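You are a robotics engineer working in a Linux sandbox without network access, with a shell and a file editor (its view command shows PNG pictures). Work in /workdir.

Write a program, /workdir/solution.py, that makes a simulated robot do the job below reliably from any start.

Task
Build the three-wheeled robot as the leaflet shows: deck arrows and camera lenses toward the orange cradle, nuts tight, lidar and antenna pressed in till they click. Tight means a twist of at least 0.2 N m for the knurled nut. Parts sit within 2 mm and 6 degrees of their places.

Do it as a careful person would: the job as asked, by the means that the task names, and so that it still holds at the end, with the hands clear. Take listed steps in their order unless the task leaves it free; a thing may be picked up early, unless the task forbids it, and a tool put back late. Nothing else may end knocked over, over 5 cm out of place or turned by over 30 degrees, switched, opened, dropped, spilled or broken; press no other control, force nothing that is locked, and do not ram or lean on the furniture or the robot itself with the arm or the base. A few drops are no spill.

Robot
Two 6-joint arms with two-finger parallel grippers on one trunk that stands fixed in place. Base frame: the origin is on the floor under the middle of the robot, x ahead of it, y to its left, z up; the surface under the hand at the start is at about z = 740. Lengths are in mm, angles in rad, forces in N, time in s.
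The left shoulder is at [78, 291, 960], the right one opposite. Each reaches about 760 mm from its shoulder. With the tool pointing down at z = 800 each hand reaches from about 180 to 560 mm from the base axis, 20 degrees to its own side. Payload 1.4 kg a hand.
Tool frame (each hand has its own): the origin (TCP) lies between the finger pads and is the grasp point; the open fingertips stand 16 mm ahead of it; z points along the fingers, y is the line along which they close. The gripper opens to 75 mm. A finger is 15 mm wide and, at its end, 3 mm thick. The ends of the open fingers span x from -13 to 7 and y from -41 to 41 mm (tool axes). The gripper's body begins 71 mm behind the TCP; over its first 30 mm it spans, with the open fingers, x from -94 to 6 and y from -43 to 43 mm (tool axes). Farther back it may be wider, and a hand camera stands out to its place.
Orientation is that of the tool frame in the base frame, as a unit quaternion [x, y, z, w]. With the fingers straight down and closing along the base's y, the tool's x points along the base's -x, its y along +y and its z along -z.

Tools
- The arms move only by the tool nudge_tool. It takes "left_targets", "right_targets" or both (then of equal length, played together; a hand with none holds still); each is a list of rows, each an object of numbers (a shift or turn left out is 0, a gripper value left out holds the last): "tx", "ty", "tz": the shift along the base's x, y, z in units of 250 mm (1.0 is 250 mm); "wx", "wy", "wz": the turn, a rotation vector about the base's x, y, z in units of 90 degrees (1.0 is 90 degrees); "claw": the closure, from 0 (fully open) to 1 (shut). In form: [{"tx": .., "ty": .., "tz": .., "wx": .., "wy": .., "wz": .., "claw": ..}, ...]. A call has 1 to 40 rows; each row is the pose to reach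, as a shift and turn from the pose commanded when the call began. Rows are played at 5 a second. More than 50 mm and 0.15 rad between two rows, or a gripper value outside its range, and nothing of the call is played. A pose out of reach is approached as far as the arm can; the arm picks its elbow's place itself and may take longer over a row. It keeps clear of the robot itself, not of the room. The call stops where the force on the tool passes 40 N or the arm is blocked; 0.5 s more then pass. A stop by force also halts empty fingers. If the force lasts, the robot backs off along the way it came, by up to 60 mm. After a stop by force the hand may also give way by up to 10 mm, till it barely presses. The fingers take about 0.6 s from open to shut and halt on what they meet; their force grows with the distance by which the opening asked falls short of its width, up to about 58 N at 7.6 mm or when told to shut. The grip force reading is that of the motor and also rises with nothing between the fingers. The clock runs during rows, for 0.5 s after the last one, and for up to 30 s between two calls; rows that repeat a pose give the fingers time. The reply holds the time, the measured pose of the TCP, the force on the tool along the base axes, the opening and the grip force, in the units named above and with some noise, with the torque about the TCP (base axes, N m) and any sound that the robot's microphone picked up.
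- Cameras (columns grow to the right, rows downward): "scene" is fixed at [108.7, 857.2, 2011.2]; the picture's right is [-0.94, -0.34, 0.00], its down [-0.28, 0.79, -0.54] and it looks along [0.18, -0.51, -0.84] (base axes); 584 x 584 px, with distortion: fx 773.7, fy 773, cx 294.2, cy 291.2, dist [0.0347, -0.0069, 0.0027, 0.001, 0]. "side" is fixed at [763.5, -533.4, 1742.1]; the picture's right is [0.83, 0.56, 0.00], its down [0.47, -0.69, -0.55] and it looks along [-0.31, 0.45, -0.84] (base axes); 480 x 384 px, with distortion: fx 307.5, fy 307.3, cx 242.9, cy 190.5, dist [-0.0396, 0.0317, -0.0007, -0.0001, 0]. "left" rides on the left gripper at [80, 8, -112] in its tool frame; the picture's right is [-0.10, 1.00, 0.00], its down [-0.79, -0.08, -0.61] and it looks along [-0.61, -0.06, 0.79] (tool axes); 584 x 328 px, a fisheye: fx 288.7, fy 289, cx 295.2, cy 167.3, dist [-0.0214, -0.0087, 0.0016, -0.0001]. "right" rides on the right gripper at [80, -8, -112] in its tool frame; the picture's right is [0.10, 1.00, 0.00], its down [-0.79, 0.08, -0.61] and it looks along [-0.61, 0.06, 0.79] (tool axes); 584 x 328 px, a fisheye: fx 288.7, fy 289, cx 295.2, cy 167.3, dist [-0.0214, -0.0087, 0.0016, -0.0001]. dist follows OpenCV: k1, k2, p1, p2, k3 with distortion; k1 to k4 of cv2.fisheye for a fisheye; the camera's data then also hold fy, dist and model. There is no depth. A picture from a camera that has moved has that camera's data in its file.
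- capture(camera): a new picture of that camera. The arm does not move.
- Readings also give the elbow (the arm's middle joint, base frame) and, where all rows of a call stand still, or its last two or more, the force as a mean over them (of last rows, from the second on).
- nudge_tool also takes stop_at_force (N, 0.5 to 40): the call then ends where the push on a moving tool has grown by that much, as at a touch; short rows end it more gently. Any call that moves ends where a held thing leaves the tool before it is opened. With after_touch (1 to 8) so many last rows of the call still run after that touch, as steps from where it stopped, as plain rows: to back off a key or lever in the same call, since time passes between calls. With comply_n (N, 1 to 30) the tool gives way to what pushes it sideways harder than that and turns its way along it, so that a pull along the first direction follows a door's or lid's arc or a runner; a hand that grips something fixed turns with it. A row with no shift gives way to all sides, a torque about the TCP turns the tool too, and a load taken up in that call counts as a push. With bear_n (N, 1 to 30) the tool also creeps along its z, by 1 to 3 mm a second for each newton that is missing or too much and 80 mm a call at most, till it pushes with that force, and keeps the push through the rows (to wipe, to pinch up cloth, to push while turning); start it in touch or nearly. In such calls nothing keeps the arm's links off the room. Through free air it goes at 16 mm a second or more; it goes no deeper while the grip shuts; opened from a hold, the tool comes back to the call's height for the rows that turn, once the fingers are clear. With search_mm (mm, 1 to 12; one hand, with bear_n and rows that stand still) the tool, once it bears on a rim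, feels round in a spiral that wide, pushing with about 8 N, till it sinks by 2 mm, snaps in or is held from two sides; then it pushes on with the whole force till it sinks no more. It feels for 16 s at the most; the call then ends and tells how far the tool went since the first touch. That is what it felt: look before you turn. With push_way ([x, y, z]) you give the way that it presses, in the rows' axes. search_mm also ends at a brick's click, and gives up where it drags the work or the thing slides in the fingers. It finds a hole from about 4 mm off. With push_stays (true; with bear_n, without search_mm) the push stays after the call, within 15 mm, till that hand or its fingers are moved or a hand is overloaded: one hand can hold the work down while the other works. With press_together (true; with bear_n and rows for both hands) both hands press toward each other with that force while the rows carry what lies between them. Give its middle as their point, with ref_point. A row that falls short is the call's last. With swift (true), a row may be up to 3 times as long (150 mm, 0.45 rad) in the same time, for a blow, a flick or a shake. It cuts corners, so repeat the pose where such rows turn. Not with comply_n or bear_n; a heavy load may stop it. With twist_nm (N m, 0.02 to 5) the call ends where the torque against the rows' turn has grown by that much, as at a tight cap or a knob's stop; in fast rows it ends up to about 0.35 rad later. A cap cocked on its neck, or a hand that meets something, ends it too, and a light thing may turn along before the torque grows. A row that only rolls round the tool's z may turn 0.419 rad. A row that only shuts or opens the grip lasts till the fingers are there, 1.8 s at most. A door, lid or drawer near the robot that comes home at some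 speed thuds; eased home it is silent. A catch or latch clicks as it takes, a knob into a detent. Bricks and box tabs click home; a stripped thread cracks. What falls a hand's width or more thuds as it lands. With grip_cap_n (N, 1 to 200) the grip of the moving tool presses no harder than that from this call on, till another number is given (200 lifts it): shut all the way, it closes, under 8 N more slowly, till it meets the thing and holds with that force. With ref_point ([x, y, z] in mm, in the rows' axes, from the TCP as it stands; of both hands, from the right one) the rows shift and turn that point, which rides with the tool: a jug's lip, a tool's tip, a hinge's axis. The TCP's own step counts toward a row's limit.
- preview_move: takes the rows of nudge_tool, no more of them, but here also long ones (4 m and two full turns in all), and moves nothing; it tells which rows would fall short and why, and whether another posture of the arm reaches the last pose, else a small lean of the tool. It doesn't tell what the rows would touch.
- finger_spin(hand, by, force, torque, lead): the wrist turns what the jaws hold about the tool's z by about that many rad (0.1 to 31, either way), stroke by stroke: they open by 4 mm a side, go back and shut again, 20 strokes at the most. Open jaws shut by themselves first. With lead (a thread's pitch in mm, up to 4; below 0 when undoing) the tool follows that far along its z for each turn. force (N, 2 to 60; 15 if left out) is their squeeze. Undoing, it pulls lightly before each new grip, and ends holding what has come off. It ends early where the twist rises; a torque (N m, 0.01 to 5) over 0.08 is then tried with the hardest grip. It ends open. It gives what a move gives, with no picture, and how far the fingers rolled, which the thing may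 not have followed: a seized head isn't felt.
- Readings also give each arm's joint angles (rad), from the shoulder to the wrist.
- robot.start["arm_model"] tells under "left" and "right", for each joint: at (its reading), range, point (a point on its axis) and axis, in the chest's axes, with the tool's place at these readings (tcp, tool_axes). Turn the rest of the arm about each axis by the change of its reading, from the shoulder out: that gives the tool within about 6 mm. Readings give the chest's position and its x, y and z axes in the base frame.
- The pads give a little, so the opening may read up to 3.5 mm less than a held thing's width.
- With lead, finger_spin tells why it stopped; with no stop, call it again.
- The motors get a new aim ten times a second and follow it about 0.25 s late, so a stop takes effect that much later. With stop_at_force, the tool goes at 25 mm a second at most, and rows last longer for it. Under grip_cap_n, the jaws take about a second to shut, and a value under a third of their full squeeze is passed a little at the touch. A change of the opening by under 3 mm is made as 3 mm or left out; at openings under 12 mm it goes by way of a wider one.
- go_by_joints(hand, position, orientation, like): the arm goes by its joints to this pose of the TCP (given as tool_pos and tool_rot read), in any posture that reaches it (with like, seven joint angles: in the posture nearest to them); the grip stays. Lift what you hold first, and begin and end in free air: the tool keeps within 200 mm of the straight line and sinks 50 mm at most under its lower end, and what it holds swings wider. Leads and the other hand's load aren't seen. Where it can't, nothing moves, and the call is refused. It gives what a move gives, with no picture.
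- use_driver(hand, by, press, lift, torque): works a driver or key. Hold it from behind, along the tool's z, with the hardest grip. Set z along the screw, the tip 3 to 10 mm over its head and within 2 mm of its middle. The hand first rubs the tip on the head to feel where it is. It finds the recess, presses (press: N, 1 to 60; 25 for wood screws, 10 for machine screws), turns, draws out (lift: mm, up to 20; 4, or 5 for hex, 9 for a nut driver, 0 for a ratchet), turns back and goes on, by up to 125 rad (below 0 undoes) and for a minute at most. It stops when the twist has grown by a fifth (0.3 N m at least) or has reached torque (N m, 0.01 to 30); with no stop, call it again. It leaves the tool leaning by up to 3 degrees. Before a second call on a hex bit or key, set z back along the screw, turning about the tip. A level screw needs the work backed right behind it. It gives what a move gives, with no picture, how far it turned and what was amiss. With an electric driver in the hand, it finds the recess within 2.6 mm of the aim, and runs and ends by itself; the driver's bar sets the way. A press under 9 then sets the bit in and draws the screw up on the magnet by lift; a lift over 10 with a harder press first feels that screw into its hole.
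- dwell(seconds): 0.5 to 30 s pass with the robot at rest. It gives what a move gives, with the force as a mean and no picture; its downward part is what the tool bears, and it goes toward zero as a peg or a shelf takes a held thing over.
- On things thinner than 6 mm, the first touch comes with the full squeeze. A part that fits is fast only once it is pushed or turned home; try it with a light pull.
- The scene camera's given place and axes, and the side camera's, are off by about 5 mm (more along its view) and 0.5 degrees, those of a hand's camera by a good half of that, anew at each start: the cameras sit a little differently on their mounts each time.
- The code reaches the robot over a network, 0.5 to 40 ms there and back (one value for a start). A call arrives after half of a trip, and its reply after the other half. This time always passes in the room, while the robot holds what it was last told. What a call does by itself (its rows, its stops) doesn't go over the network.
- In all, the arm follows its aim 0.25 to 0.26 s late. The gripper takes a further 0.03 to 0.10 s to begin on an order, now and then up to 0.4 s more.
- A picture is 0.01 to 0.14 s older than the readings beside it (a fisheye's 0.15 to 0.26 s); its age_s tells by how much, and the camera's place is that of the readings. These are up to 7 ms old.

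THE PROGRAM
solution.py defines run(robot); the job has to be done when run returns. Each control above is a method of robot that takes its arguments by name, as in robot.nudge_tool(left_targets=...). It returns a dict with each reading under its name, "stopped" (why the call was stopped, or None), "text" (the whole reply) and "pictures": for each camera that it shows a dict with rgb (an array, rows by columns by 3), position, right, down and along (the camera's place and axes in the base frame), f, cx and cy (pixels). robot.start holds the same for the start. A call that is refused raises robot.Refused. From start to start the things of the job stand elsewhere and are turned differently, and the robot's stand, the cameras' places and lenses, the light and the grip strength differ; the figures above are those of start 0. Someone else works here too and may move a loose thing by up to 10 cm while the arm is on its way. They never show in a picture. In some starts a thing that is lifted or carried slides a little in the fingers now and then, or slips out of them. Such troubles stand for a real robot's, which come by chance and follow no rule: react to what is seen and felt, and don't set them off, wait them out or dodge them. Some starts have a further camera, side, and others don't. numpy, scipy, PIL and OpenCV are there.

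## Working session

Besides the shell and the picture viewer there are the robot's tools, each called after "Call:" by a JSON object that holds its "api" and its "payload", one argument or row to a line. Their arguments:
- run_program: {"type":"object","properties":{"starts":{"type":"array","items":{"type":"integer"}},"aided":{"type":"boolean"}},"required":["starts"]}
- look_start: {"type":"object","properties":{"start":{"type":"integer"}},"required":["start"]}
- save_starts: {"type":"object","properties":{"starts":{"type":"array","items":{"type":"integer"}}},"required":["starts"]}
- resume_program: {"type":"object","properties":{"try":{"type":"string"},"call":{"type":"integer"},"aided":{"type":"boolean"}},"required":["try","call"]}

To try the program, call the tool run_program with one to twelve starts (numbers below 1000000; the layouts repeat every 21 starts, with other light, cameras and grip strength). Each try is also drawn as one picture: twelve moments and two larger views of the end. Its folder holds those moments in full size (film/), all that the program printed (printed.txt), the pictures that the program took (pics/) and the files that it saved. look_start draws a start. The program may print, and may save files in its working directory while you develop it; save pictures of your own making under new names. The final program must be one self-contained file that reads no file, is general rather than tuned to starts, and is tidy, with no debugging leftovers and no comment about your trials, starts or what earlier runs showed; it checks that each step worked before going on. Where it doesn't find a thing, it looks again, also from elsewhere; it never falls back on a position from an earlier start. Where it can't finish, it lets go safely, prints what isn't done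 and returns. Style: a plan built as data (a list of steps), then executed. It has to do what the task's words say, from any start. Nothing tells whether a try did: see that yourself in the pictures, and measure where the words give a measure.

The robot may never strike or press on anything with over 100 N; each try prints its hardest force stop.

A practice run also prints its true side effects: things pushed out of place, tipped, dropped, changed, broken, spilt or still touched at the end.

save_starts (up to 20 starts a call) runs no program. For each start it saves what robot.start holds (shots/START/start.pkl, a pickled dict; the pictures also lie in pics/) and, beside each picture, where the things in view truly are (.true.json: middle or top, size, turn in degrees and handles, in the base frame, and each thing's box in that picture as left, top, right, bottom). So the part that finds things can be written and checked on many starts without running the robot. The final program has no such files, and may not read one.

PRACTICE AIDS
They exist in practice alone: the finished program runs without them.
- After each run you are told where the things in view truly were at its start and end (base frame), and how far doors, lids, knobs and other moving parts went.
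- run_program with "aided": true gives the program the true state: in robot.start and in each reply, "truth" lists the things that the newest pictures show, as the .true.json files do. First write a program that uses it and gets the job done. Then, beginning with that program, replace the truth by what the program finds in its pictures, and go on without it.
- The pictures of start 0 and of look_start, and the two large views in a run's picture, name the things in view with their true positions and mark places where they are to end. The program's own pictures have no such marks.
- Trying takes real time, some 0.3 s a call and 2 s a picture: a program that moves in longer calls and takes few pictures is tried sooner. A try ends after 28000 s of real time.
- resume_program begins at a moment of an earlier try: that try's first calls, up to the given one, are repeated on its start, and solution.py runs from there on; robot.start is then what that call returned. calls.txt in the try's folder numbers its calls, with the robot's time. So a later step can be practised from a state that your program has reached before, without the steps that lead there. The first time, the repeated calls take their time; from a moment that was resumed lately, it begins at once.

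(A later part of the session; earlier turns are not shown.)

```bash
cd /workdir; cat src/c_parts.py; cat src/e_search.py
```

```text
# ---------------------------------------------------------------- the kit, the station and the hand

STUD_OUT, STUD_TOP = 66.0, 131.0
THIRDS = turn("z", np.arange(3) * 2 * np.pi / 3)
STATION = turn("z", np.pi)
LYING = turn("y", np.pi / 2)
BENCH_AREA = np.array([(-235, -620), (465, 615)])
DECK_RACKS = np.array([(45, 235, 12), (45, -235, 12)])


def hexagon(far, near):
    half = (near - far / 2) / np.sin(np.pi / 3)
    return np.vstack(carry(THIRDS, [(far, -half, 0), (far, half, 0)]))[:, :2]


def cradle(material):
    return [box(xs, (side * inner, side * 22.2), (29.9, 41.3), material) for side in (-1, 1)
            for xs, inner in (((59.9, 96.2), 18.7), ((59.9, 63.3), 14.1), ((92.7, 96.2), 14.1))]


def rim(middle, half_x, half_y, top, material):
    """A rectangular frame on a deck, given by its inner half sizes."""
    wall = 2.25
    x0, x1, y = middle - half_x, middle + half_x, half_y + wall
    return [box(xs, ys, (3.5, top), material) for xs, ys in (
        ((x0 - wall, x0), (-y, y)), ((x1, x1 + wall), (-y, y)),
        ((x0 - wall, x1 + wall), (half_y, y)), ((x0 - wall, x1 + wall), (-y, -half_y)))]


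def deck(material, arrows):
    solids = [cylinder(86.05, 0, 3.5, material, sides=72),
              *threefold([cylinder(3.25, 1, 3.55, "hole", (-STUD_OUT, 0), sides=12)])]
    for x, y in arrows:
        solids += [prism([(x, y - 13.2), (x, y + 13.2), (x + 15.6, y)], 1, 3.6, "orange"),
                   box((x - 10.3, x), (y - 4.8, y + 4.8), (1, 3.6), "orange")]
    return solids


def spacer(half, material):
    return [cylinder(7, -half, half, material), cylinder(3.05, -half - 0.05, half + 0.05, "hole", sides=12)]


# Sections of a finger: z, x from, x to, gap to the pad's plane, thickness at the front and at the back.
FINGER = np.array([(14.3, -4.6, 6.6, 0, 2.7, 2), (-12.4, -28.9, 6.6, 0.35, 7.5, 3), (-40, -60, 7.1, 2.1, 18.4, 7)])


def finger(side):
    sections = [[(front, side * gap, z), (front, side * thick, z), (back, side * gap, z), (back, side * thin, z)]
                for z, back, front, gap, thick, thin in FINGER]
    return [(np.array(a + b), "gripper") for a, b in zip(sections, sections[1:])]


def racks():
    """The racks on the bench, from the middle of the jig, in which the chassis' orange cradle points along -x."""
    solids = [box((-158, -121), (165, 385), (0, 16), "fixture"), box((-188, -163), (-406, -135), (0, 6), "fixture"),
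              box((-20, 110), (-408, -372), (0, 14.5), "fixture"), box((-25, 115), (-418, -360), (0, 4), "fixture")]
    solids += [box((-5, 95), (y - 5, y + 5), (0, 12), "fixture") for y in (-280, -190, 190, 280)]
    solids += [cylinder(2.5, 6, 20, "steel", (-175, -155 - 46 * k), sides=8) for k in range(6)]
    return solids


CHASSIS = [prism(hexagon(96.7, 80), 25.9, 29.9, "plate"), *cradle("orange"), *threefold(cradle("black"))[6:],
           *threefold([cylinder(2.85, 29.9, 130.6, "steel", (-STUD_OUT, 0), sides=16)])]
JIG = [prism(hexagon(92.7, 75.8), 0, 25.9, "wood"),
       *threefold([box((-89.8, -81), (-14.75, 14.75), (26.4, 33.4), "dark"), box((-89.8, -75.8), (-14.75, 14.75), (0, 26.4), "wood")])]
SOLIDS = {
    "station": CHASSIS + JIG,
    "chassis": CHASSIS,
    "jig": JIG,
    "racks": racks(),
    "trunk": [box((-80, 167), (-433, 433), (798, 861), "unknown"), box((-80, 110), (-300, 300), (0, 798), "unknown"),
              cylinder(32, 861, 1900, "unknown", (-48, 0), sides=8),
              *(cylinder(46, 861, 985, "unknown", arm_base(hand)[:2], sides=8) for hand in HANDS)],
    "leaflet": [box((0, 192), (-210, 210), (0, 3), "paper"),
                *moved(turn("y", radians(29.5)), [box((0, 3), (-210, 210), (1, 303), "paper")]),
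                (np.array([(x, y, z) for x, z in ((6, 3), (190, 3), (125, 210)) for y in (-140, 140)], float), "unknown")],
    "drive": [box((-13.55, 13.55), (-17.55, 17.55), (-14.45, 14.45), "alloy"),
              *moved(LYING, [cylinder(11.9, -43.7, -13.55, "steel"), cylinder(11.9, -51.5, -43.7, "black"),
                             cylinder(25.6, 19, 39.5, "rubber"), cylinder(19, 19, 40, "blue")])],
    "short": spacer(15, "ink"),
    "long": spacer(25, "red"),
    "lower": [*deck("teal", [(-12.8, -62.2), (-12.8, 62.2)]), *rim(-8.1, 18.95, 36.95, 16, "rim"),
              *rim(52.1, 17.95, 28.95, 11, "rim")],
    "upper": [*deck("white", [(-27.5, -50.1)]), *rim(57.9, 12.9, 33.9, 11, "black"),
              cylinder(18.5, 3.5, 17, "black", sides=32), cylinder(10.1, 3.5, 17.05, "hole"),
              cylinder(7.5, 3.5, 12.6, "brass", (-30.2, 52)), cylinder(3.6, 3.5, 12.65, "hole", (-30.2, 52), sides=12)],
    "nut": [cylinder(13.1, 6.3, 17, "brass"), cylinder(5.9, 0, 6.3, "brass"), cylinder(2.8, -0.05, 17.05, "hole", sides=12)],
    "battery": [box((-17.65, 17.65), (-35.5, 35.5), (0, 30), "yellow"), box((-12, 12), (-25, 25), (1, 30.1), "label")],
    "computer": [box((-16.5, 16.5), (-27.6, 27.6), (0, 16.7), "purple"), box((-12.9, 12.9), (-22.5, 22.5), (16.7, 22), "fins")],
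    "stereo": [box((-11.3, 11.3), (-32.3, 32.3), (0, 27.95), "case"), box((-11.25, 11.25), (-32.25, 32.25), (1, 28), "fixture"),
               box((0, 11.4), (-30, 30), (10.9, 25.5), "black")],
    "lidar": [cylinder(9.1, 0, 8.3, "black"), cylinder(24.65, 8.3, 22.3, "dark", sides=32),
              cylinder(23.1, 22.3, 43.35, "black", sides=32), cylinder(23.05, 23, 43.4, "dark", sides=32)],
    "antenna": [cylinder(3.2, -8, 0, "brass", sides=12), cylinder(6.2, 0, 24.4, "black", sides=16),
                cylinder(4.6, 24.4, 78, "black", top_radius=3.6, sides=16)],
    "finger+": finger(1),
    "finger-": finger(-1),
    "palm": [box((-98, 10), (-66, 66), (-75, -38), "unknown"), cylinder(33, -260, -75, "unknown", (-44, 0), sides=8),
             box((-20, 68), (-12, 12), (-122, -106), "unknown")],
}
SHAPES = {kind: Shape(solids) for kind, solids in SOLIDS.items()}

UPRIGHT = np.eye(4)[None]
TUMBLES = np.concatenate([turn("x", radians([90, 180, 270])), turn("y", radians([90, 270]))])
ROUND = turn("z", np.arange(24) * np.pi / 12)
HALF_TURNS = turn("z", np.array([0, np.pi]))
ROUND_BOTH_WAYS = np.concatenate([ROUND, ROUND @ turn("x", np.pi)])


@dataclass
class Kind:
    """What the bodies of one shape have in common."""
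    name: str
    stances: np.ndarray
    turns: np.ndarray
    tilts: float = radians(2)
    raised: float = 1.0
    swing: float = np.pi


KINDS = {
    "station": Kind("chassis in its jig", STATION[None], UPRIGHT),
    "leaflet": Kind("leaflet", UPRIGHT, UPRIGHT, radians(0.01), 0, 0.6),
    "lower": Kind("lower deck", UPRIGHT, UPRIGHT, radians(6)),
    "upper": Kind("upper deck", UPRIGHT, UPRIGHT, radians(6)),
    "battery": Kind("battery", UPRIGHT, HALF_TURNS),
    "computer": Kind("computer", UPRIGHT, HALF_TURNS),
    "drive": Kind("drive unit", turn("y", radians([-11.3, 0])), UPRIGHT, radians(12)),
    "lidar": Kind("lidar", UPRIGHT, ROUND),
    "antenna": Kind("antenna", np.array([np.eye(4), turn("y", radians(91))]), ROUND),
    "long": Kind("long spacer", np.array([np.eye(4), LYING]), ROUND_BOTH_WAYS, radians(6)),
    "nut": Kind("nut", UPRIGHT, ROUND),
    "stereo": Kind("stereo camera", UPRIGHT, UPRIGHT),
    "short": Kind("short spacer", np.array([np.eye(4), LYING]), ROUND_BOTH_WAYS, radians(6)),
}


def finger_balls():
    """Balls (x, y, z, radius) that fill the finger on the side of +y, its pad at y = 0."""
    balls = []
    for z in (14.5, 11, 7, 3, -2, -8, -15, -23, -32, -42, -52):
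        back = np.interp(-z, (-16, 12.4, 40, 52), (-5, -29, -60, -96))
        radius = np.interp(-z, (-16, 12.4, 40, 52), (1.5, 3.7, 9.2, 12))
        count = int((7 - back - 2 * radius) / max(4, 1.5 * radius)) + 2
        balls += [(x, radius, z, radius) for x in np.linspace(back + radius, 7 - radius, count)]
    return np.array(balls)


FINGER_BALLS = finger_balls()
PALM_BALLS = np.array([(x, y, -66, 12) for x in np.linspace(-85, -2, 6) for y in np.linspace(-32, 32, 5)]
                      + [(x, y, -88, 14) for x in np.linspace(-80, -8, 4) for y in (-29, 0, 29)]
                      + [(-44, 0, z, 31) for z in (-110, -135, -165)] + [(x, 0, -114, 7) for x in range(0, 70, 12)])


def hand_balls(hand, opening):
    """Balls that fill a hand, in its tool frame. They swell away from the tips, where the hand's place is less sure."""
    one = FINGER_BALLS + (0, opening / 2, 0, 0)
    balls = np.vstack([one, one * (1, -1, 1, 1), PALM_BALLS, (82, -8 * SIDE[hand], -115, 16)])
    balls[:, 3] += 0.025 * np.maximum(np.hypot(balls[:, 0], balls[:, 2]) - 30, 0)
    return balls


def link_balls(hand, joints):
    """Balls along the wrist and the arm, in the base frame."""
    frames = arm_frames(hand, joints)
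    along = [(3, [(-64, 0, 72, 40), (0, 0, 30, 38), (0, 0, 0, 42)]),
             (2, [(0, 0, 0, 50), (-55, 0, 45, 52), *((-60, 0, z, 44) for z in (100, 150, 200))]),
             (1, [(0, 0, 264 * u, 48) for u in (0.55, 0.78)])]
    return np.concatenate([placed(frames[link], np.array(balls, float)) for link, balls in along], -2)


def placed(frame, balls):
    middles = carry(frame, balls[:, :3])
    return np.concatenate([middles, np.broadcast_to(balls[:, 3:], middles.shape[:-1] + (1,))], -1)


# ---------------------------------------------------------------- finding bodies

class Canvas:
    """A picture, with how well the bodies known so far explain each of its pixels."""

    def __init__(self, sight, picture, skip=None):
        grid = np.stack(np.meshgrid(*(np.arange(0.5, n, 2) for n in picture.size)), -1)
        self.picture, self.skip, self.rays, self.shown = picture, skip, picture.rays(grid), picture.shows(grid)
        self.layers = np.dstack([shades(picture.tones), np.zeros(picture.size[::-1], np.float32)])
        self.depth = np.zeros(self.shown.shape, np.float32)
        self.bench = np.zeros(self.shown.shape, bool)
        self.paint(sight)

    def paint(self, sight, body=None):
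        """Works out what to expect, all over or round one body."""
        self.camera = sight.where(self.picture)
        low, high = np.zeros(2, int), np.array(self.shown.shape[::-1])
        if body:
            pixels = self.picture.pixels(carry(inverse(self.camera) @ sight.where(body), body.shape.edge_points)) / 2
            low, high = np.maximum(low, pixels.min(0).astype(int) - 4), np.minimum(high, pixels.max(0).astype(int) + 5)
        if (high <= low).any():
            return
        part, full = np.s_[low[1]:high[1], low[0]:high[0]], np.s_[2 * low[1]:2 * high[1], 2 * low[0]:2 * high[0]]
        rays = self.rays.reshape(*self.shown.shape, 3)[part]
        depth, material, normal = sight.cast(self.picture, rays.reshape(-1, 3), self.skip)
        depth, material = depth.reshape(rays.shape[:2]), material.reshape(rays.shape[:2])
        self.depth[part] = cv2.erode(depth.astype(np.float32), np.ones((3, 3))) * self.shown[part]
        self.bench[part] = ~np.isin(material, [MATERIAL[name] for name in ("unknown", "gripper", "paper")])
        seen = self.layers[full][..., :3]
        expected = np.dstack([shades(lit(material, normal[:, 2].reshape(depth.shape))), material]).astype(np.float32)
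        expected = np.pad(expected.repeat(2, 0).repeat(2, 1), ((2, 2), (2, 2), (0, 0)), "edge")
        beside = [expected[i:i + seen.shape[0], j:j + seen.shape[1]] for i, j in ((2, 2), (0, 0), (0, 4), (4, 0), (4, 4))]
        best = explained(seen, beside[0][..., :3], beside[0][..., 3].astype(int))
        for other in beside[1:]:
            differs = abs(other - beside[0]).max(2) > 0.1
            best[differs] = np.maximum(best[differs], explained(seen[differs], other[differs, :3], other[differs, 3].astype(int)))
        self.layers[full + (3,)] = best

    def clues(self, material):
        """Lines of sight, to what is known there, of the pixels that look like this material and are not explained; and weights."""
        layers = self.layers[:2 * self.shown.shape[0]:2, :2 * self.shown.shape[1]:2]
        best = np.max([likeness(layers[..., :3], shades(lit(material, np.array(upness))), material) for upness in (0.0, 1.0)], 0)
        gain = np.clip(best - layers[..., 3] - 1, 0, 3) * (self.bench & (self.depth > 60))
        index = np.flatnonzero(gain)
        depth = self.depth.ravel()[index]
        return self.rays[index] @ self.camera[:3, :3].T * depth[:, None], gain.ravel()[index] * depth / self.picture.focal[0]

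    def gains(self, shape, frames, count):
        """For each pose of the shape, the gain in log likelihood over the pixels that it would cover, and their number.

        The fewer points of its skin are used, the rougher the poses are taken to be, and the less a mismatch costs.
        """
        relative = (inverse(self.camera) @ frames).astype(np.float32)
        out = np.zeros((2, len(frames)))
        middles = relative[:, :3, :3] @ shape.middle + relative[:, :3, 3]
        reach = 1.3 * shape.radius * self.picture.focal[0] / norm(middles, axis=1)
        near = np.flatnonzero(self.picture.shows(self.picture.pixels(middles), -reach[:, None], False))
        if len(near):
            turned = np.swapaxes(relative[near, :3, :3], 1, 2)
            points = shape.skin[:count].astype(np.float32) @ turned + relative[near, None, :3, 3]
            depth, pixels = norm(points, axis=2), self.picture.pixels(points)
            facing = -(shape.skin_normals[:count].astype(np.float32) @ turned * points).sum(2) / depth
            free = cv2.remap(self.depth, *np.moveaxis(pixels / 2 - 0.25, 2, 0).astype(np.float32), cv2.INTER_NEAREST)
            area = np.maximum(facing, 0) * (free > depth - 12) * (self.picture.focal[0] / np.maximum(depth, 250)) ** 2
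            area *= shape.skin_areas(count)
            seen, material = sample(self.layers, pixels), shape.skin_materials[:count]
            expected = shades(lit(material, frames[near, 2, :3] @ shape.skin_normals[:count].T))
            gain = np.clip(likeness(seen[..., :3], expected, material) - seen[..., 3], -min(4, count / 40), 6)
            out[:, near] = (gain * area).sum(1), area.sum(1)
        return out

    def align(self, sight, body, cov):
        """The twist, of those that this covariance allows, that best lays the body on its colours."""
        frame, root, random = sight.where(body), np.linalg.cholesky(cov), sight.random

        def merit(crowd):
            gain, area = self.gains(body.shape, twisted(frame, crowd @ root.T), 700 if body.shape.radius > 80 else 250)
            return gain - 0.02 * np.median(area) * (crowd ** 2).sum(1)

        crowd = random.normal(size=(500, 6)) * random.uniform(0.5, 1.6, (500, 1))
        crowd = crowd[np.argsort(-merit(crowd))[:60]]
        for _ in range(24):
            a, b, c = (random.permutation(crowd) for _ in range(3))
            crowd = np.vstack([crowd, a + random.uniform(0.2, 0.9, (60, 1)) * (b - c)])
            crowd = crowd[np.argsort(-merit(crowd))[:60]]
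        return root @ crowd[0]


class Search:
    """Looks for bodies in several pictures at once, by trying poses against the colours that are still unexplained."""

    def __init__(self, sight, pictures, hints=None):
        self.sight, self.random, self.hints = sight, sight.random, hints or {}
        self.canvases = [Canvas(sight, picture) for picture in pictures]

    def merit(self, kind, frames, count):
        """Gain of each pose, in which a tilt or a place above the bench counts a little against it, and gain per pixel."""
        gain, area = sum(canvas.gains(SHAPES[kind], frames, count) for canvas in self.canvases)
        lift = self.lift(kind, frames)
        tilt = np.arccos(np.clip(frames[:, 2, :3] @ KINDS[kind].stances[:, 2, :3].T, -1, 1)).min(1)
        doubt = 0.02 * np.minimum(lift, 4) + 0.002 * lift + 0.05 * (tilt / KINDS[kind].tilts) ** 2
        inside = self.sight.on_bench(frames[:, :3, 3], -30)
        return np.where(inside, gain - np.minimum(abs(gain), 10000) * doubt, -np.inf), gain / np.maximum(area, 1)

    @staticmethod
    def lift(kind, frames):
        return (frames[:, 2, :3] @ SHAPES[kind].corners.T).min(1) + frames[:, 2, 3] - BENCH

    def guesses(self, kind, material, count, stances):
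        """Poses that put a point of this material on an unexplained pixel of its colour."""
        shape = SHAPES[kind]
        clues = [canvas.clues(material) for canvas in self.canvases]
        weights = np.concatenate([weight for _, weight in clues]).astype(float)
        if not len(weights):
            return np.zeros((0, 4, 4))
        pick = self.random.choice(len(weights), count, p=weights / weights.sum())
        ways = np.vstack([way for way, _ in clues])[pick]
        origins = np.repeat([canvas.camera[:3, 3] for canvas in self.canvases], [len(way) for way, _ in clues], 0)[pick]
        frames = turn("z", KINDS[kind].swing * self.random.uniform(-1, 1, count)) @ self.random.choice(stances, count)
        raised = self.random.exponential(8 if len(stances) < 4 else 30, count) * (self.random.random(count) < 0.3)
        beneath = np.clip((origins + ways)[:, 2] - BENCH, 0, STUD_TOP) * (self.random.random(count) < 0.5 * bool(self.hints))
        frames[:, 2, 3] = KINDS[kind].raised * np.where(beneath > 12, beneath, raised) - self.lift(kind, frames)
        ways = unit(ways)
        choices = self.random.choice(np.flatnonzero(shape.skin_materials == material), (count, 4))
        facing = np.einsum("nij,nkj,ni->nk", frames[:, :3, :3], shape.skin_normals[choices], ways)
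        points = np.einsum("nij,nj->ni", frames[:, :3, :3], shape.skin[choices[np.arange(count), facing.argmin(1)]])
        run = (frames[:, 2, 3] + points[:, 2] - origins[:, 2]) / np.minimum(ways[:, 2], -0.05)
        frames[:, :2, 3] = (origins + ways * run[:, None] - points)[:, :2]
        return frames

    def shaken(self, kind, frames, size, count):
        """So many poses near each of these, the first being the pose itself."""
        shape, known = SHAPES[kind], KINDS[kind]
        sigma = np.array([shape.radius, shape.radius, 25 * known.raised, 5 * known.tilts, 5 * known.tilts, 1.5]) * size
        twists = self.random.normal(size=(len(frames), count, 6)) * sigma * (self.random.random((len(frames), count, 6)) < 0.6)
        twists[:, 0] = 0
        twists, frames = twists.reshape(-1, 6), frames.repeat(count, 0)
        out = self.turned(kind, frames, spin(twists[:, 3:]))
        out[:, :3, 3] += twists[:, :3]
        lift = self.lift(kind, out)
        out[:, 2, 3] -= np.where((lift < 0) | (self.random.random(len(out)) < 0.2) & twists.any(1), lift, 0)
        return out

    @staticmethod
    def turned(kind, frames, rotations):
        middle = SHAPES[kind].middle
        turned = rotations @ frames[..., :3, :3]
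        return pose(turned, frames[..., :3, 3] + (frames[..., :3, :3] - turned) @ middle)

    def refined(self, kind, frames, rounds):
        for keep, size, count in rounds:
            tried = self.shaken(kind, frames[:keep], size, 28)
            merit = self.merit(kind, tried, count)[0].reshape(-1, 28)
            frames = tried.reshape(-1, 28, 4, 4)[np.arange(len(merit)), merit.argmax(1)][np.argsort(-merit.max(1))]
        return frames

    def distinct(self, kind, frames, apart, angle, count):
        """The first few of these poses that differ from all before them in place or, turns that don't matter aside, in angle."""
        chosen = frames[:1]
        for frame in frames[1:]:
            likeness = np.einsum("nij,kij->nk", chosen[:, :3, :3], (frame @ KINDS[kind].turns)[:, :3, :3]).max(1)
            near = norm(chosen[:, :3, 3] - frame[:3, 3], axis=1) < apart
            if len(chosen) < count and not (near & (likeness > 1 + 2 * np.cos(angle))).any():
                chosen = np.concatenate([chosen, frame[None]])
        return chosen

    def candidates(self, kind, tumbled=False, barred=()):
        """The likeliest few poses of one more body of this kind, each with its gain in all and per pixel."""
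        known, radius = KINDS[kind], SHAPES[kind].radius
        stances, areas = np.concatenate([known.stances, TUMBLES]) if tumbled else known.stances, SHAPES[kind].material_areas
        materials = np.flatnonzero((areas > 0.08 * areas.max()) & (np.arange(len(areas)) != MATERIAL["unknown"]))
        frames = np.concatenate([*(self.guesses(kind, material, 1400 // len(materials), stances) for material in materials),
                                 self.hints.get(kind, np.zeros((0, 4, 4)))])
        for place in barred:
            frames = frames[norm(frames[:, :3, 3] - place, axis=1) > 1.5 * radius]
        if not len(frames):
            return []
        frames = self.distinct(kind, frames[np.argsort(-self.merit(kind, frames, 48)[0])[:300]], radius, 0.9, 18)
        frames = self.refined(kind, frames, [(18, 0.25, 64), (14, 0.15, 96)])
        frames = self.refined(kind, self.distinct(kind, frames, radius / 2, 0.4, 6), [(6, 0.1, 128), (6, 0.05, 200)])
        if len(known.turns) < len(ROUND):
            turns, first = turn("z", np.linspace(-1, 1, 90) * known.swing), frames[0, :3, :3]
            around = np.concatenate([self.turned(kind, frames[:1], axes @ turns[:, :3, :3] @ axes.T) for axes in (np.eye(3), first)])
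            around = around[np.argsort(-self.merit(kind, around, 400)[0])]
            frames = np.concatenate([frames[:4], self.distinct(kind, around, radius, 0.4, 4)])
        frames = self.refined(kind, frames, [(8, 0.06, 300), (6, 0.04, 400)])
        frames = self.refined(kind, self.distinct(kind, frames, radius / 2, 0.4, 4), [(4, 0.025, 400), (4, 0.015, 400)])
        return [found for found in zip(frames, *self.merit(kind, frames, 700)) if found[1] > 40 and found[2] > 0.1]

    def fitted(self, kind, frame, most):
        """Adds a body and fits it to the pictures that show it best; gives it with the share of its edges that they show."""
        known, size = KINDS[kind], 2 + SHAPES[kind].radius / 40
        tilt = np.degrees(known.tilts)
        body = self.sight.add(kind, frame, spread(size, size, 0.1 + 3 * known.raised, tilt, tilt, 4))
        areas = np.array([canvas.gains(body.shape, frame[None], 100)[1, 0] for canvas in self.canvases])
        shares = [self.sight.fit(self.canvases[k].picture, body, 0.33) for k in np.argsort(-areas)[:most] if areas[k] > 15]
        shares = [share for share in shares if share is not None]
        return body, sum(shares) / (len(shares) + 0.2)

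    def find(self, kind):
        """Adds the body of this kind whose colours and edges are likeliest to the belief; None if there is no likely one."""
        sight, barred = self.sight, []
        for attempt in range(3):
            tried = []
            for frame, gain, per_pixel in self.candidates(kind, attempt == 1, barred if attempt == 2 else ()):
                before = sight.belief.copy()
                body, share = self.fitted(kind, frame, 4)
                tried.append((share + 0.1 * np.log(gain), share, sight.where(body)))
                note("  candidate", kind, frame[:3, 3], gain, per_pixel, share)  #dbg
                barred.append(frame[:3, 3])
                sight.forget(body)
                sight.belief = before
                if share > 0.66:
                    break
            _, share, frame = max(tried, key=lambda trial: trial[0], default=(0, 0, None))
            if share > 0.36:
                body, _ = self.fitted(kind, frame, 8)
                for canvas in self.canvases:
                    canvas.paint(sight, body)
                return body
        return None
```

```bash
cd /workdir; cat src/b_shapes.py; sed -n 1,250p src/d_vision.py
```

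```text
# ---------------------------------------------------------------- shapes

# Tones of a face that looks up (brightness and two colour differences, the bench being 1, 0, 0), then
# how much its brightness and its hue vary.
MATERIALS = {
    "unknown": (0.85, 0.01, 0.02, 0.6, 0.08), "bench": (1, 0, 0, 0.13, 0.016), "shadow": (0.8, 0, 0, 0.16, 0.018),
    "gloom": (0.6, 0, 0, 0.35, 0.02), "fixture": (1.13, 0.01, 0.01, 0.22, 0.016), "gripper": (0.55, 0.01, 0.01, 0.3, 0.02),
    "black": (0.47, 0, 0, 0.3, 0.02), "ink": (0.28, 0, -0.01, 0.3, 0.03), "dark": (0.6, 0, 0, 0.2, 0.018),
    "hole": (0.3, 0.01, 0.02, 0.65, 0.06), "rubber": (0.43, 0, -0.01, 0.32, 0.035), "rim": (0.4, -0.07, -0.04, 0.45, 0.08),
    "steel": (1.05, 0.01, 0, 0.33, 0.016), "alloy": (1.4, 0.02, 0.01, 0.24, 0.016), "case": (0.8, 0, 0, 0.2, 0.018),
    "plate": (1.5, 0.03, 0.015, 0.19, 0.016), "white": (1.72, 0.04, 0.05, 0.14, 0.02), "label": (1.6, 0.03, 0.05, 0.35, 0.05),
    "paper": (1.55, 0.07, 0.1, 0.28, 0.025), "wood": (0.86, 0.1, 0.21, 0.28, 0.04), "teal": (0.97, -0.33, -0.16, 0.16, 0.06),
    "orange": (1.07, 0.48, 0.52, 0.25, 0.1), "red": (0.67, 0.5, 0.3, 0.22, 0.1), "brass": (1.05, 0.17, 0.45, 0.33, 0.07),
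    "yellow": (1.34, 0.21, 0.72, 0.18, 0.08), "purple": (0.78, 0.16, -0.26, 0.22, 0.04),
    "fins": (0.66, 0.15, -0.25, 0.25, 0.04), "blue": (0.55, -0.1, -0.24, 0.25, 0.1),
}
MATERIAL = {name: index for index, name in enumerate(MATERIALS)}
MATERIAL_TABLE = np.array(list(MATERIALS.values()), np.float32)
WHITE = np.array([1.68, 1.63, 1.59])
TO_TONES = np.array([[1 / 3, 1 / 3, 1 / 3], [0.6, -0.6, 0], [0.3, 0.3, -0.6]]).T


def lit(material, upness):
    """Tones of a material on a face whose normal has this upward part."""
    light = np.clip(0.5 + 0.5 * upness, 0.42, 1).astype(np.float32)
    return MATERIAL_TABLE[material, :3] * light[..., None] ** np.array([1, 0.7, 0.7], np.float32)


def shades(tones):
    """Tones as the log of the brightness and a hue that hardly depends on it."""
    return np.concatenate([np.log(tones[..., :1] + 0.08), tones[..., 1:] / (tones[..., :1] + 0.15)], -1)


def likeness(seen, expected, material):
    """Log likelihood of the shades seen where a material should show the expected ones."""
    bright, hue = MATERIAL_TABLE[material, 3], MATERIAL_TABLE[material, 4]
    miss = (seen - expected) ** 2
    return -np.log(bright * hue * hue) - 3.5 * np.log1p((miss[..., 0] / bright ** 2 + (miss[..., 1] + miss[..., 2]) / hue ** 2) / 4)


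def prism(outline, bottom, top, material):
    return np.array([(x, y, z) for z in (bottom, top) for x, y in outline], float), material


def box(xs, ys, zs, material):
    return prism(list(itertools.product(xs, ys)), *zs, material)


def cylinder(radius, bottom, top, material, at=(0, 0), top_radius=None, sides=24):
    angles = np.arange(sides) * 2 * np.pi / sides
    ring = np.c_[np.cos(angles), np.sin(angles), 0 * angles] * 2 / (1 + np.cos(np.pi / sides))
    return np.vstack([ring * radius + (*at, bottom), ring * (top_radius or radius) + (*at, top)]), material


def moved(frame, solids):
    return [(carry(frame, points), material) for points, material in solids]


def threefold(solids):
    return [solid for k in range(3) for solid in moved(turn("z", k * 2 * np.pi / 3), solids)]


class Shape:
    """Convex solids, with points along their edges and over their faces."""

    def __init__(self, solids, step=2.0):
        self.solids = solids
        self.corners = np.vstack([points for points, _ in solids])
        self.middle = (self.corners.min(0) + self.corners.max(0)) / 2
        self.radius = norm(self.corners - self.middle, axis=1).max()
        planes, edges, faces, first = [], [], [], 0
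        for points, material in solids:
            hull = ConvexHull(points)
            face = np.argmax(abs(hull.equations[:, None] - hull.equations).max(2) < 1e-4, axis=1)
            planes.append(hull.equations[np.unique(face)])
            for i, neighbours in enumerate(hull.neighbors):
                for j in neighbours[(neighbours > i) & (face[neighbours] != face[i])]:
                    a, b = np.intersect1d(hull.simplices[i], hull.simplices[j])
                    count = max(1, int(norm(points[a] - points[b]) / step))
                    edges += [(first + a, first + b, (k + 0.5) / count, *hull.equations[i, :3], *hull.equations[j, :3])
                              for k in range(count)]
                faces.append((points[hull.simplices[i]], hull.equations[i, :3], MATERIAL[material]))
            first += len(points)
        self.planes = np.vstack(planes)
        self.starts = np.cumsum([0] + [len(p) for p in planes[:-1]])
        self.plane_solid = np.repeat(np.arange(len(planes)), [len(p) for p in planes])
        self.materials = np.array([MATERIAL[material] for _, material in solids])
        edges = np.array(edges)
        self.edge_ends, self.edge_part = edges[:, :2].astype(int), edges[:, 2:3]
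        a, b = self.corners[self.edge_ends.T]
        self.edge_points, self.edge_ways = a + (b - a) * self.edge_part, unit(b - a)
        self.edge_faces = edges[:, 3:6], edges[:, 6:9]
        self.edge_round = (edges[:, 3:6] * edges[:, 6:9]).sum(1) > 0.85
        self._cover(faces)

    def _cover(self, faces, count=6000, keep=700):
        """Spreads points over the outside, more densely on the scarcer materials, so that any first few cover it evenly."""
        corners, normals, materials = (np.array(column) for column in zip(*faces))
        areas = norm(np.cross(corners[:, 1] - corners[:, 0], corners[:, 2] - corners[:, 0]), axis=1) / 2
        random = np.random.default_rng(0)
        face = random.choice(len(areas), count, p=areas / areas.sum())
        points = (corners[face] * random.dirichlet((1, 1, 1), count)[..., None]).sum(1)
        outer = self.distance(points + 0.02 * normals[face]) > 0
        points, normals, materials = points[outer], normals[face[outer]], materials[face[outer]]
        self.material_areas = np.bincount(materials) * areas.sum() / count
        features = np.c_[points, 0.15 * self.radius * normals, 99 * materials].astype(np.float32)
        density, apart, order = self.material_areas[materials] ** -0.4, np.full(len(points), np.inf), [0]
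        while len(order) < keep:
            apart = np.minimum(apart, cdist(features[order[-1:]], features, "sqeuclidean")[0] * density)
            order.append(apart.argmax())
        self.skin, self.skin_normals, self.skin_materials = points[order], normals[order], materials[order]

    def skin_areas(self, count=None):
        """The area that each of the first points of the skin stands for."""
        materials = self.skin_materials[:count]
        return self.material_areas[materials] / np.bincount(materials)[materials]

    def distance(self, points):
        """Distance from the surface, negative inside (too small off corners)."""
        planes, points = self.planes.astype(np.float32), points.astype(np.float32).T
        return np.min([(part[:, :3] @ points + part[:, 3:]).max(0) for part in np.split(planes, self.starts[1:])], 0)

    def hit(self, origin, ways):
        """Depth (inf for a miss), material and normal at which rays from one point meet the shape."""
        heights = (self.planes[:, :3] @ origin + self.planes[:, 3]).astype(np.float32)
        slopes = (ways @ self.planes[:, :3].T).astype(np.float32) + np.float32(1e-12)
        depths = -heights / slopes
        entries = np.where(slopes < 0, depths, -np.inf)
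        enter = np.maximum.reduceat(entries, self.starts, axis=1)
        leave = np.minimum.reduceat(np.where(slopes < 0, np.inf, depths), self.starts, axis=1)
        enter = np.where((enter < leave) & (enter > 0), enter, np.inf)
        solid = enter.argmin(1)
        plane = np.where(self.plane_solid == solid[:, None], entries, -np.inf).argmax(1)
        return enter.min(1), self.materials[solid], self.planes[plane, :3]


# ---------------------------------------------------------------- pictures

class Picture:
    """One picture with its lens, and with what the arms hid from it."""

    def __init__(self, camera, data):
        self.camera, self.rgb = camera, np.asarray(data["rgb"])
        self.focal = np.array([data["f"], data.get("fy", data["f"])])
        self.centre = np.array([data["cx"], data["cy"]])
        self.fisheye = data.get("model") == "fisheye"
        self.dist = np.asarray(data.get("dist", np.zeros(5)), float)
        u, _, v = np.linalg.svd(np.array([data["right"], data["down"], data["along"]], float).T)
        self.read_pose = pose(u @ v, data["position"])
        self.size = np.array(self.rgb.shape[1::-1])
        self.tones = self.posture = None
        self.fingers, self.hands, self.links = [], [], np.zeros((0, 4))

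    def balance(self, bench_colour):
        """Works out the tones. Where the light is too much for the camera, it is taken to be white."""
        raw = self.rgb.astype(np.float32)
        whites, clipped = raw / bench_colour / WHITE, np.clip((raw - 238) / 12, 0, 1)
        whites += clipped * (np.maximum(whites.max(2), clipped.min(2))[..., None] - whites)
        self.tones = cv2.GaussianBlur((whites * WHITE @ TO_TONES).astype(np.float32), (0, 0), 0.6)

    def pixels(self, points):
        """Pixels of points that are given in the camera's frame."""
        k = self.dist
        if self.fisheye:
            off = np.hypot(points[..., 0], points[..., 1]) + 1e-9
            angle = np.minimum(np.arctan2(off, points[..., 2]), 1.4)
            flat = points[..., :2] * (angle * np.polyval([*k[3::-1], 1], angle ** 2) / off)[..., None]
        else:
            x, y = (np.clip(points[..., i] / np.maximum(points[..., 2], 1e-3), -1.3, 1.3) for i in (0, 1))
            r2 = x * x + y * y
            gain = np.polyval([k[4], k[1], k[0], 1], r2)
            flat = np.stack([x * gain + 2 * k[2] * x * y + k[3] * (r2 + 2 * x * x),
                             y * gain + k[2] * (r2 + 2 * y * y) + 2 * k[3] * x * y], -1)
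        return flat * self.focal + self.centre

    def rays(self, pixels):
        matrix = np.array([[self.focal[0], 0, self.centre[0]], [0, self.focal[1], self.centre[1]], [0, 0, 1]])
        undo = cv2.fisheye.undistortPoints if self.fisheye else cv2.undistortPoints
        flat = undo(np.ascontiguousarray(pixels, float).reshape(-1, 1, 2), matrix, self.dist)[:, 0]
        return unit(np.c_[flat, np.ones(len(flat))])

    def shows(self, pixels, border=3, vignette=True):
        inside = ((pixels > border) & (pixels < self.size - 1 - border)).all(-1)
        if self.fisheye and vignette:
            inside &= norm((pixels - self.centre) / self.focal, axis=-1) < 0.98
        return inside


def sample(image, pixels):
    """The image's values at a two-dimensional array of pixels."""
    pixels = np.asarray(pixels, np.float32)
    return cv2.remap(image, pixels[..., 0], pixels[..., 1], cv2.INTER_LINEAR, borderMode=cv2.BORDER_REPLICATE)


def explained(seen, expected, material):
    """Like likeness, but a face may also lie in shadow, or something unknown may cover it."""
    plain = (material == MATERIAL["bench"]) | (material == MATERIAL["fixture"])
    dimmed = expected - np.where(plain, 0.24, 0.45)[..., None].astype(np.float32) * np.array([1, 0, 0], np.float32)
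    shadow = np.where(plain, MATERIAL["shadow"], material)
    anything = 2.6 - 8 * (abs(seen[..., 1]) + abs(seen[..., 2])).clip(0, 0.3)
    return np.maximum(np.maximum(likeness(seen, expected, material), likeness(seen, dimmed, shadow) - 1), anything)


# ---------------------------------------------------------------- what is known, and how well

# How far the joints truly are from their readings, as mean and spread in degrees: a fixed zero, sag for
# each N m of load, play against the last motion, and a rest that follows no rule.
JOINT_ERRORS = {
    "zero": ((0, 0, 0, 0, 0, 0), (0.6, 0.7, 0.8, 3.3, 2.2, 2.6)),
    "sag": ((0, 0.03, 0, 0.7, 1.0, 0), (0, 0.04, 0.08, 0.3, 0.6, 0)),
    "play": ((-0.15, -0.04, -0.03, -0.25, -0.1, -0.25), (0.07, 0.07, 0.07, 0.2, 0.1, 0.15)),
    "rest": ((0, 0, 0, 0, 0, 0), (0.08, 0.08, 0.1, 0.25, 0.15, 0.15)),
}
# How far an arm's base may be from its place, and its upper arm from its length.
BUILD_ERRORS = {"base": spread(11, 9, 3.5, 0.4, 0.5, 0.1), "length": spread(2.5, 0, 0, 0, 0, 0)}
EDGE_COUNT, EDGE_NOISE = 30, 0.45
GRAIN = 0.65  # Close up, edges are measured in steps of this length, and not in pixels.


class Belief:
    """A Kalman filter over named blocks of six numbers, each a pose or a plain vector."""

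    def __init__(self):
        self.values, self.slots, self.cov = {}, {}, np.zeros((0, 0))

    def copy(self):
        twin = Belief()
        twin.values, twin.slots, twin.cov = dict(self.values), dict(self.slots), self.cov.copy()
        return twin

    def span(self, name):
        return slice(6 * self.slots[name], 6 * self.slots[name] + 6)

    def put(self, name, value, cov, follows=None):
        """(Re)defines a block whose error is noise of this covariance plus a linear map of other blocks' errors."""
        if name not in self.slots:
            self.slots[name] = min(set(range(len(self.slots) + 1)) - set(self.slots.values()))
            self.cov = np.pad(self.cov, (0, max(0, 6 * self.slots[name] + 6 - len(self.cov))))
        mapping = self.matrix(follows or {})
        cross, span = mapping @ self.cov, self.span(name)
        self.cov[span], self.cov[:, span] = cross, cross.T
        self.cov[span, span] = cross @ mapping.T + cov
        self.values[name] = value

    def loosen(self, name, cov):
        self.cov[self.span(name), self.span(name)] += cov

    def drop(self, name):
        self.slots.pop(name, None)
        self.values.pop(name, None)

    def matrix(self, parts):
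        out = np.zeros((6, len(self.cov)))
        for name, part in parts.items():
            out[:, self.span(name)] += part
        return out

    def observe(self, matrix, surprise, noise):
        """Takes in a measurement of a linear map of the error."""
        cross = self.cov @ matrix.T
        gain = cross @ np.linalg.inv(matrix @ cross + noise)
        self.values = self.stepped(self.values, gain @ surprise)
        self.cov -= gain @ cross.T

    def stepped(self, values, step):
        return {name: twisted(value, step[self.span(name)]) if value.ndim == 2 else value + step[self.span(name)]
                for name, value in values.items()}


@dataclass(eq=False)
class Body:
    """A rigid thing. Its pose is a block of the belief, in the base frame or in that of the hand that holds it."""
    kind: str
    shape: Shape
    hand: str = None
    seated: bool = False

    @property
    def name(self):
        return KINDS[self.kind].name


@dataclass
class Posture:
    """An arm as it was read, and the factors by which the blocks of its error model turn its joints."""
    hand: str
    joints: np.ndarray
    tool: np.ndarray
    factors: dict


@dataclass
class Edges:
    """Points on a body's visible edges, with the edges found across each of them in a picture."""
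    index: np.ndarray
    pixels: np.ndarray
    normals: np.ndarray
    slopes: np.ndarray
    steps: np.ndarray
    filters: np.ndarray
    trust: np.ndarray
    offsets: np.ndarray = None
    scores: np.ndarray = None


class Sight:
    """Keeps the belief about arms, cameras and bodies, and corrects it from pictures."""

    def __init__(self):
        self.belief, self.bodies, self.postures, self.openings = Belief(), [], {}, {}
        self.bench_colours, self.station = {}, shift(470, 0, BENCH)
        self.random = np.random.default_rng(1)
        self.fingers = {}
        for hand in HANDS:
            for block, (mean, sigma) in JOINT_ERRORS.items():
                self.belief.put((hand, block), radians(mean), np.diag(radians(sigma) ** 2))
            self.belief.put((hand, "base"), pose(at=arm_base(hand)) @ turn("y", radians(-0.85)), BUILD_ERRORS["base"])
            self.belief.put((hand, "length"), np.zeros(6), BUILD_ERRORS["length"])
            self.belief.put((hand, "mount"), np.eye(4), spread(1.8, 1.8, 3.5, 0.25, 0.25, 0.25))
            self.fingers[hand] = [Body(kind, SHAPES[kind], hand) for kind in ("finger+", "finger-", "palm")]
        self.add("trunk", np.eye(4), np.zeros((6, 6)))

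    # ---- arms and cameras

    def read(self, hand, joints, opening):
        """Takes in an arm's readings. The part of its error that follows no rule fades as its joints move."""
        old = self.postures.get(hand)
        play = np.zeros(6)
        if old:
            travel = joints - old.joints
            travel *= abs(travel) > 0.0015
            play = np.clip(old.factors[hand, "play"] + travel / 0.004, -1, 1)
            keep = np.exp(-abs(travel) / 0.25 - norm(travel) / 1.0 - 0.05 * (travel != 0))
            block = hand, "rest"
            self.belief.put(block, self.belief.values[block] * keep,
                            np.diag(radians(JOINT_ERRORS["rest"][1]) ** 2 * (1 - keep ** 2)), {block: np.diag(keep)})
        self.postures[hand] = Posture(hand, joints, tool_at(hand, joints), self.factors(hand, joints, play))
        self.openings[hand] = opening
        for body, side in zip(self.fingers[hand], (0.5, -0.5, 0)):
            self.belief.put(body, shift(y=side * opening), spread(0.1, 0.3, 0.1, 0.02, 0.02, 0.02))

    @staticmethod
    def factors(hand, joints, play):
        return {(hand, "zero"): np.ones(6), (hand, "sag"): gravity_load(hand, joints),
                (hand, "play"): play, (hand, "rest"): np.ones(6)}

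    def joint_error(self, factors):
        return sum(self.belief.values[block] * factor for block, factor in factors.items())

    def take(self, camera, data):
        picture = Picture(camera, data)
        if camera in HANDS:
            now = self.postures[camera]
            rest = camera, "rest"
            self.belief.put(picture, self.belief.values[rest], np.diag(radians([0.02] * 6) ** 2), {rest: np.eye(6)})
            factors = {picture if block == rest else block: factor for block, factor in now.factors.items()}
            picture.posture = Posture(camera, now.joints, picture.read_pose, factors)
            picture.fingers = [(body.shape, inverse(picture.read_pose) @ now.tool @ self.belief.values[body])
                               for body in self.fingers[camera]]
        elif camera not in self.belief.values:
            self.belief.put(camera, np.eye(4), spread(5, 5, 8, 0.5, 0.5, 0.5))
        others = [hand for hand in HANDS if hand != camera]
        picture.hands = [(body.shape, self.where(body)) for hand in others for body in self.fingers[hand]]
        picture.links = np.vstack([link_balls(hand, self.joints(hand)) for hand in others])
        picture.balance(self.bench_colour(picture))
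        return picture

    def bench_colour(self, picture):
        pixels = np.stack(np.meshgrid(*(np.arange(6, n, 12) for n in picture.size)), -1).reshape(-1, 2)
        pixels = pixels[picture.shows(pixels)]
        _, material, _ = self.cast(picture, picture.rays(pixels))
        colours = picture.rgb[pixels[:, 1], pixels[:, 0]][material == MATERIAL["bench"]].astype(float)
        if len(colours) > 40:
            level = colours.sum(1)
            middling = (level >= np.percentile(level, 35)) & (level <= np.percentile(level, 70))
            self.bench_colours[picture.camera] = np.median(colours[middling], axis=0) + 1
        return self.bench_colours.get(picture.camera, np.full(3, 125.0))

    def true_frame(self, posture, local=np.eye(4)):
        """Where a frame that rides on the tool truly is, and how that depends on the blocks."""
        hand, joints, longer = posture.hand, posture.joints + self.joint_error(posture.factors), self.longer(posture.hand)
        frame, stand = tool_at(hand, joints, longer) @ inverse(tool_at(hand, posture.joints)) @ posture.tool, self.stand(hand)
        slopes = twist_axes(stand) @ jacobian(hand, joints, (frame @ local)[:3, 3], longer)
        parts = {block: slopes * factor for block, factor in posture.factors.items()}
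        parts[hand, "base"] = twist_at((stand @ frame @ local - self.belief.values[hand, "base"])[:3, 3])
        parts[hand, "length"] = np.pad((turn("z", joints[0]) @ turn("y", joints[1]))[:3, 2:3], ((0, 3), (0, 5)))
```

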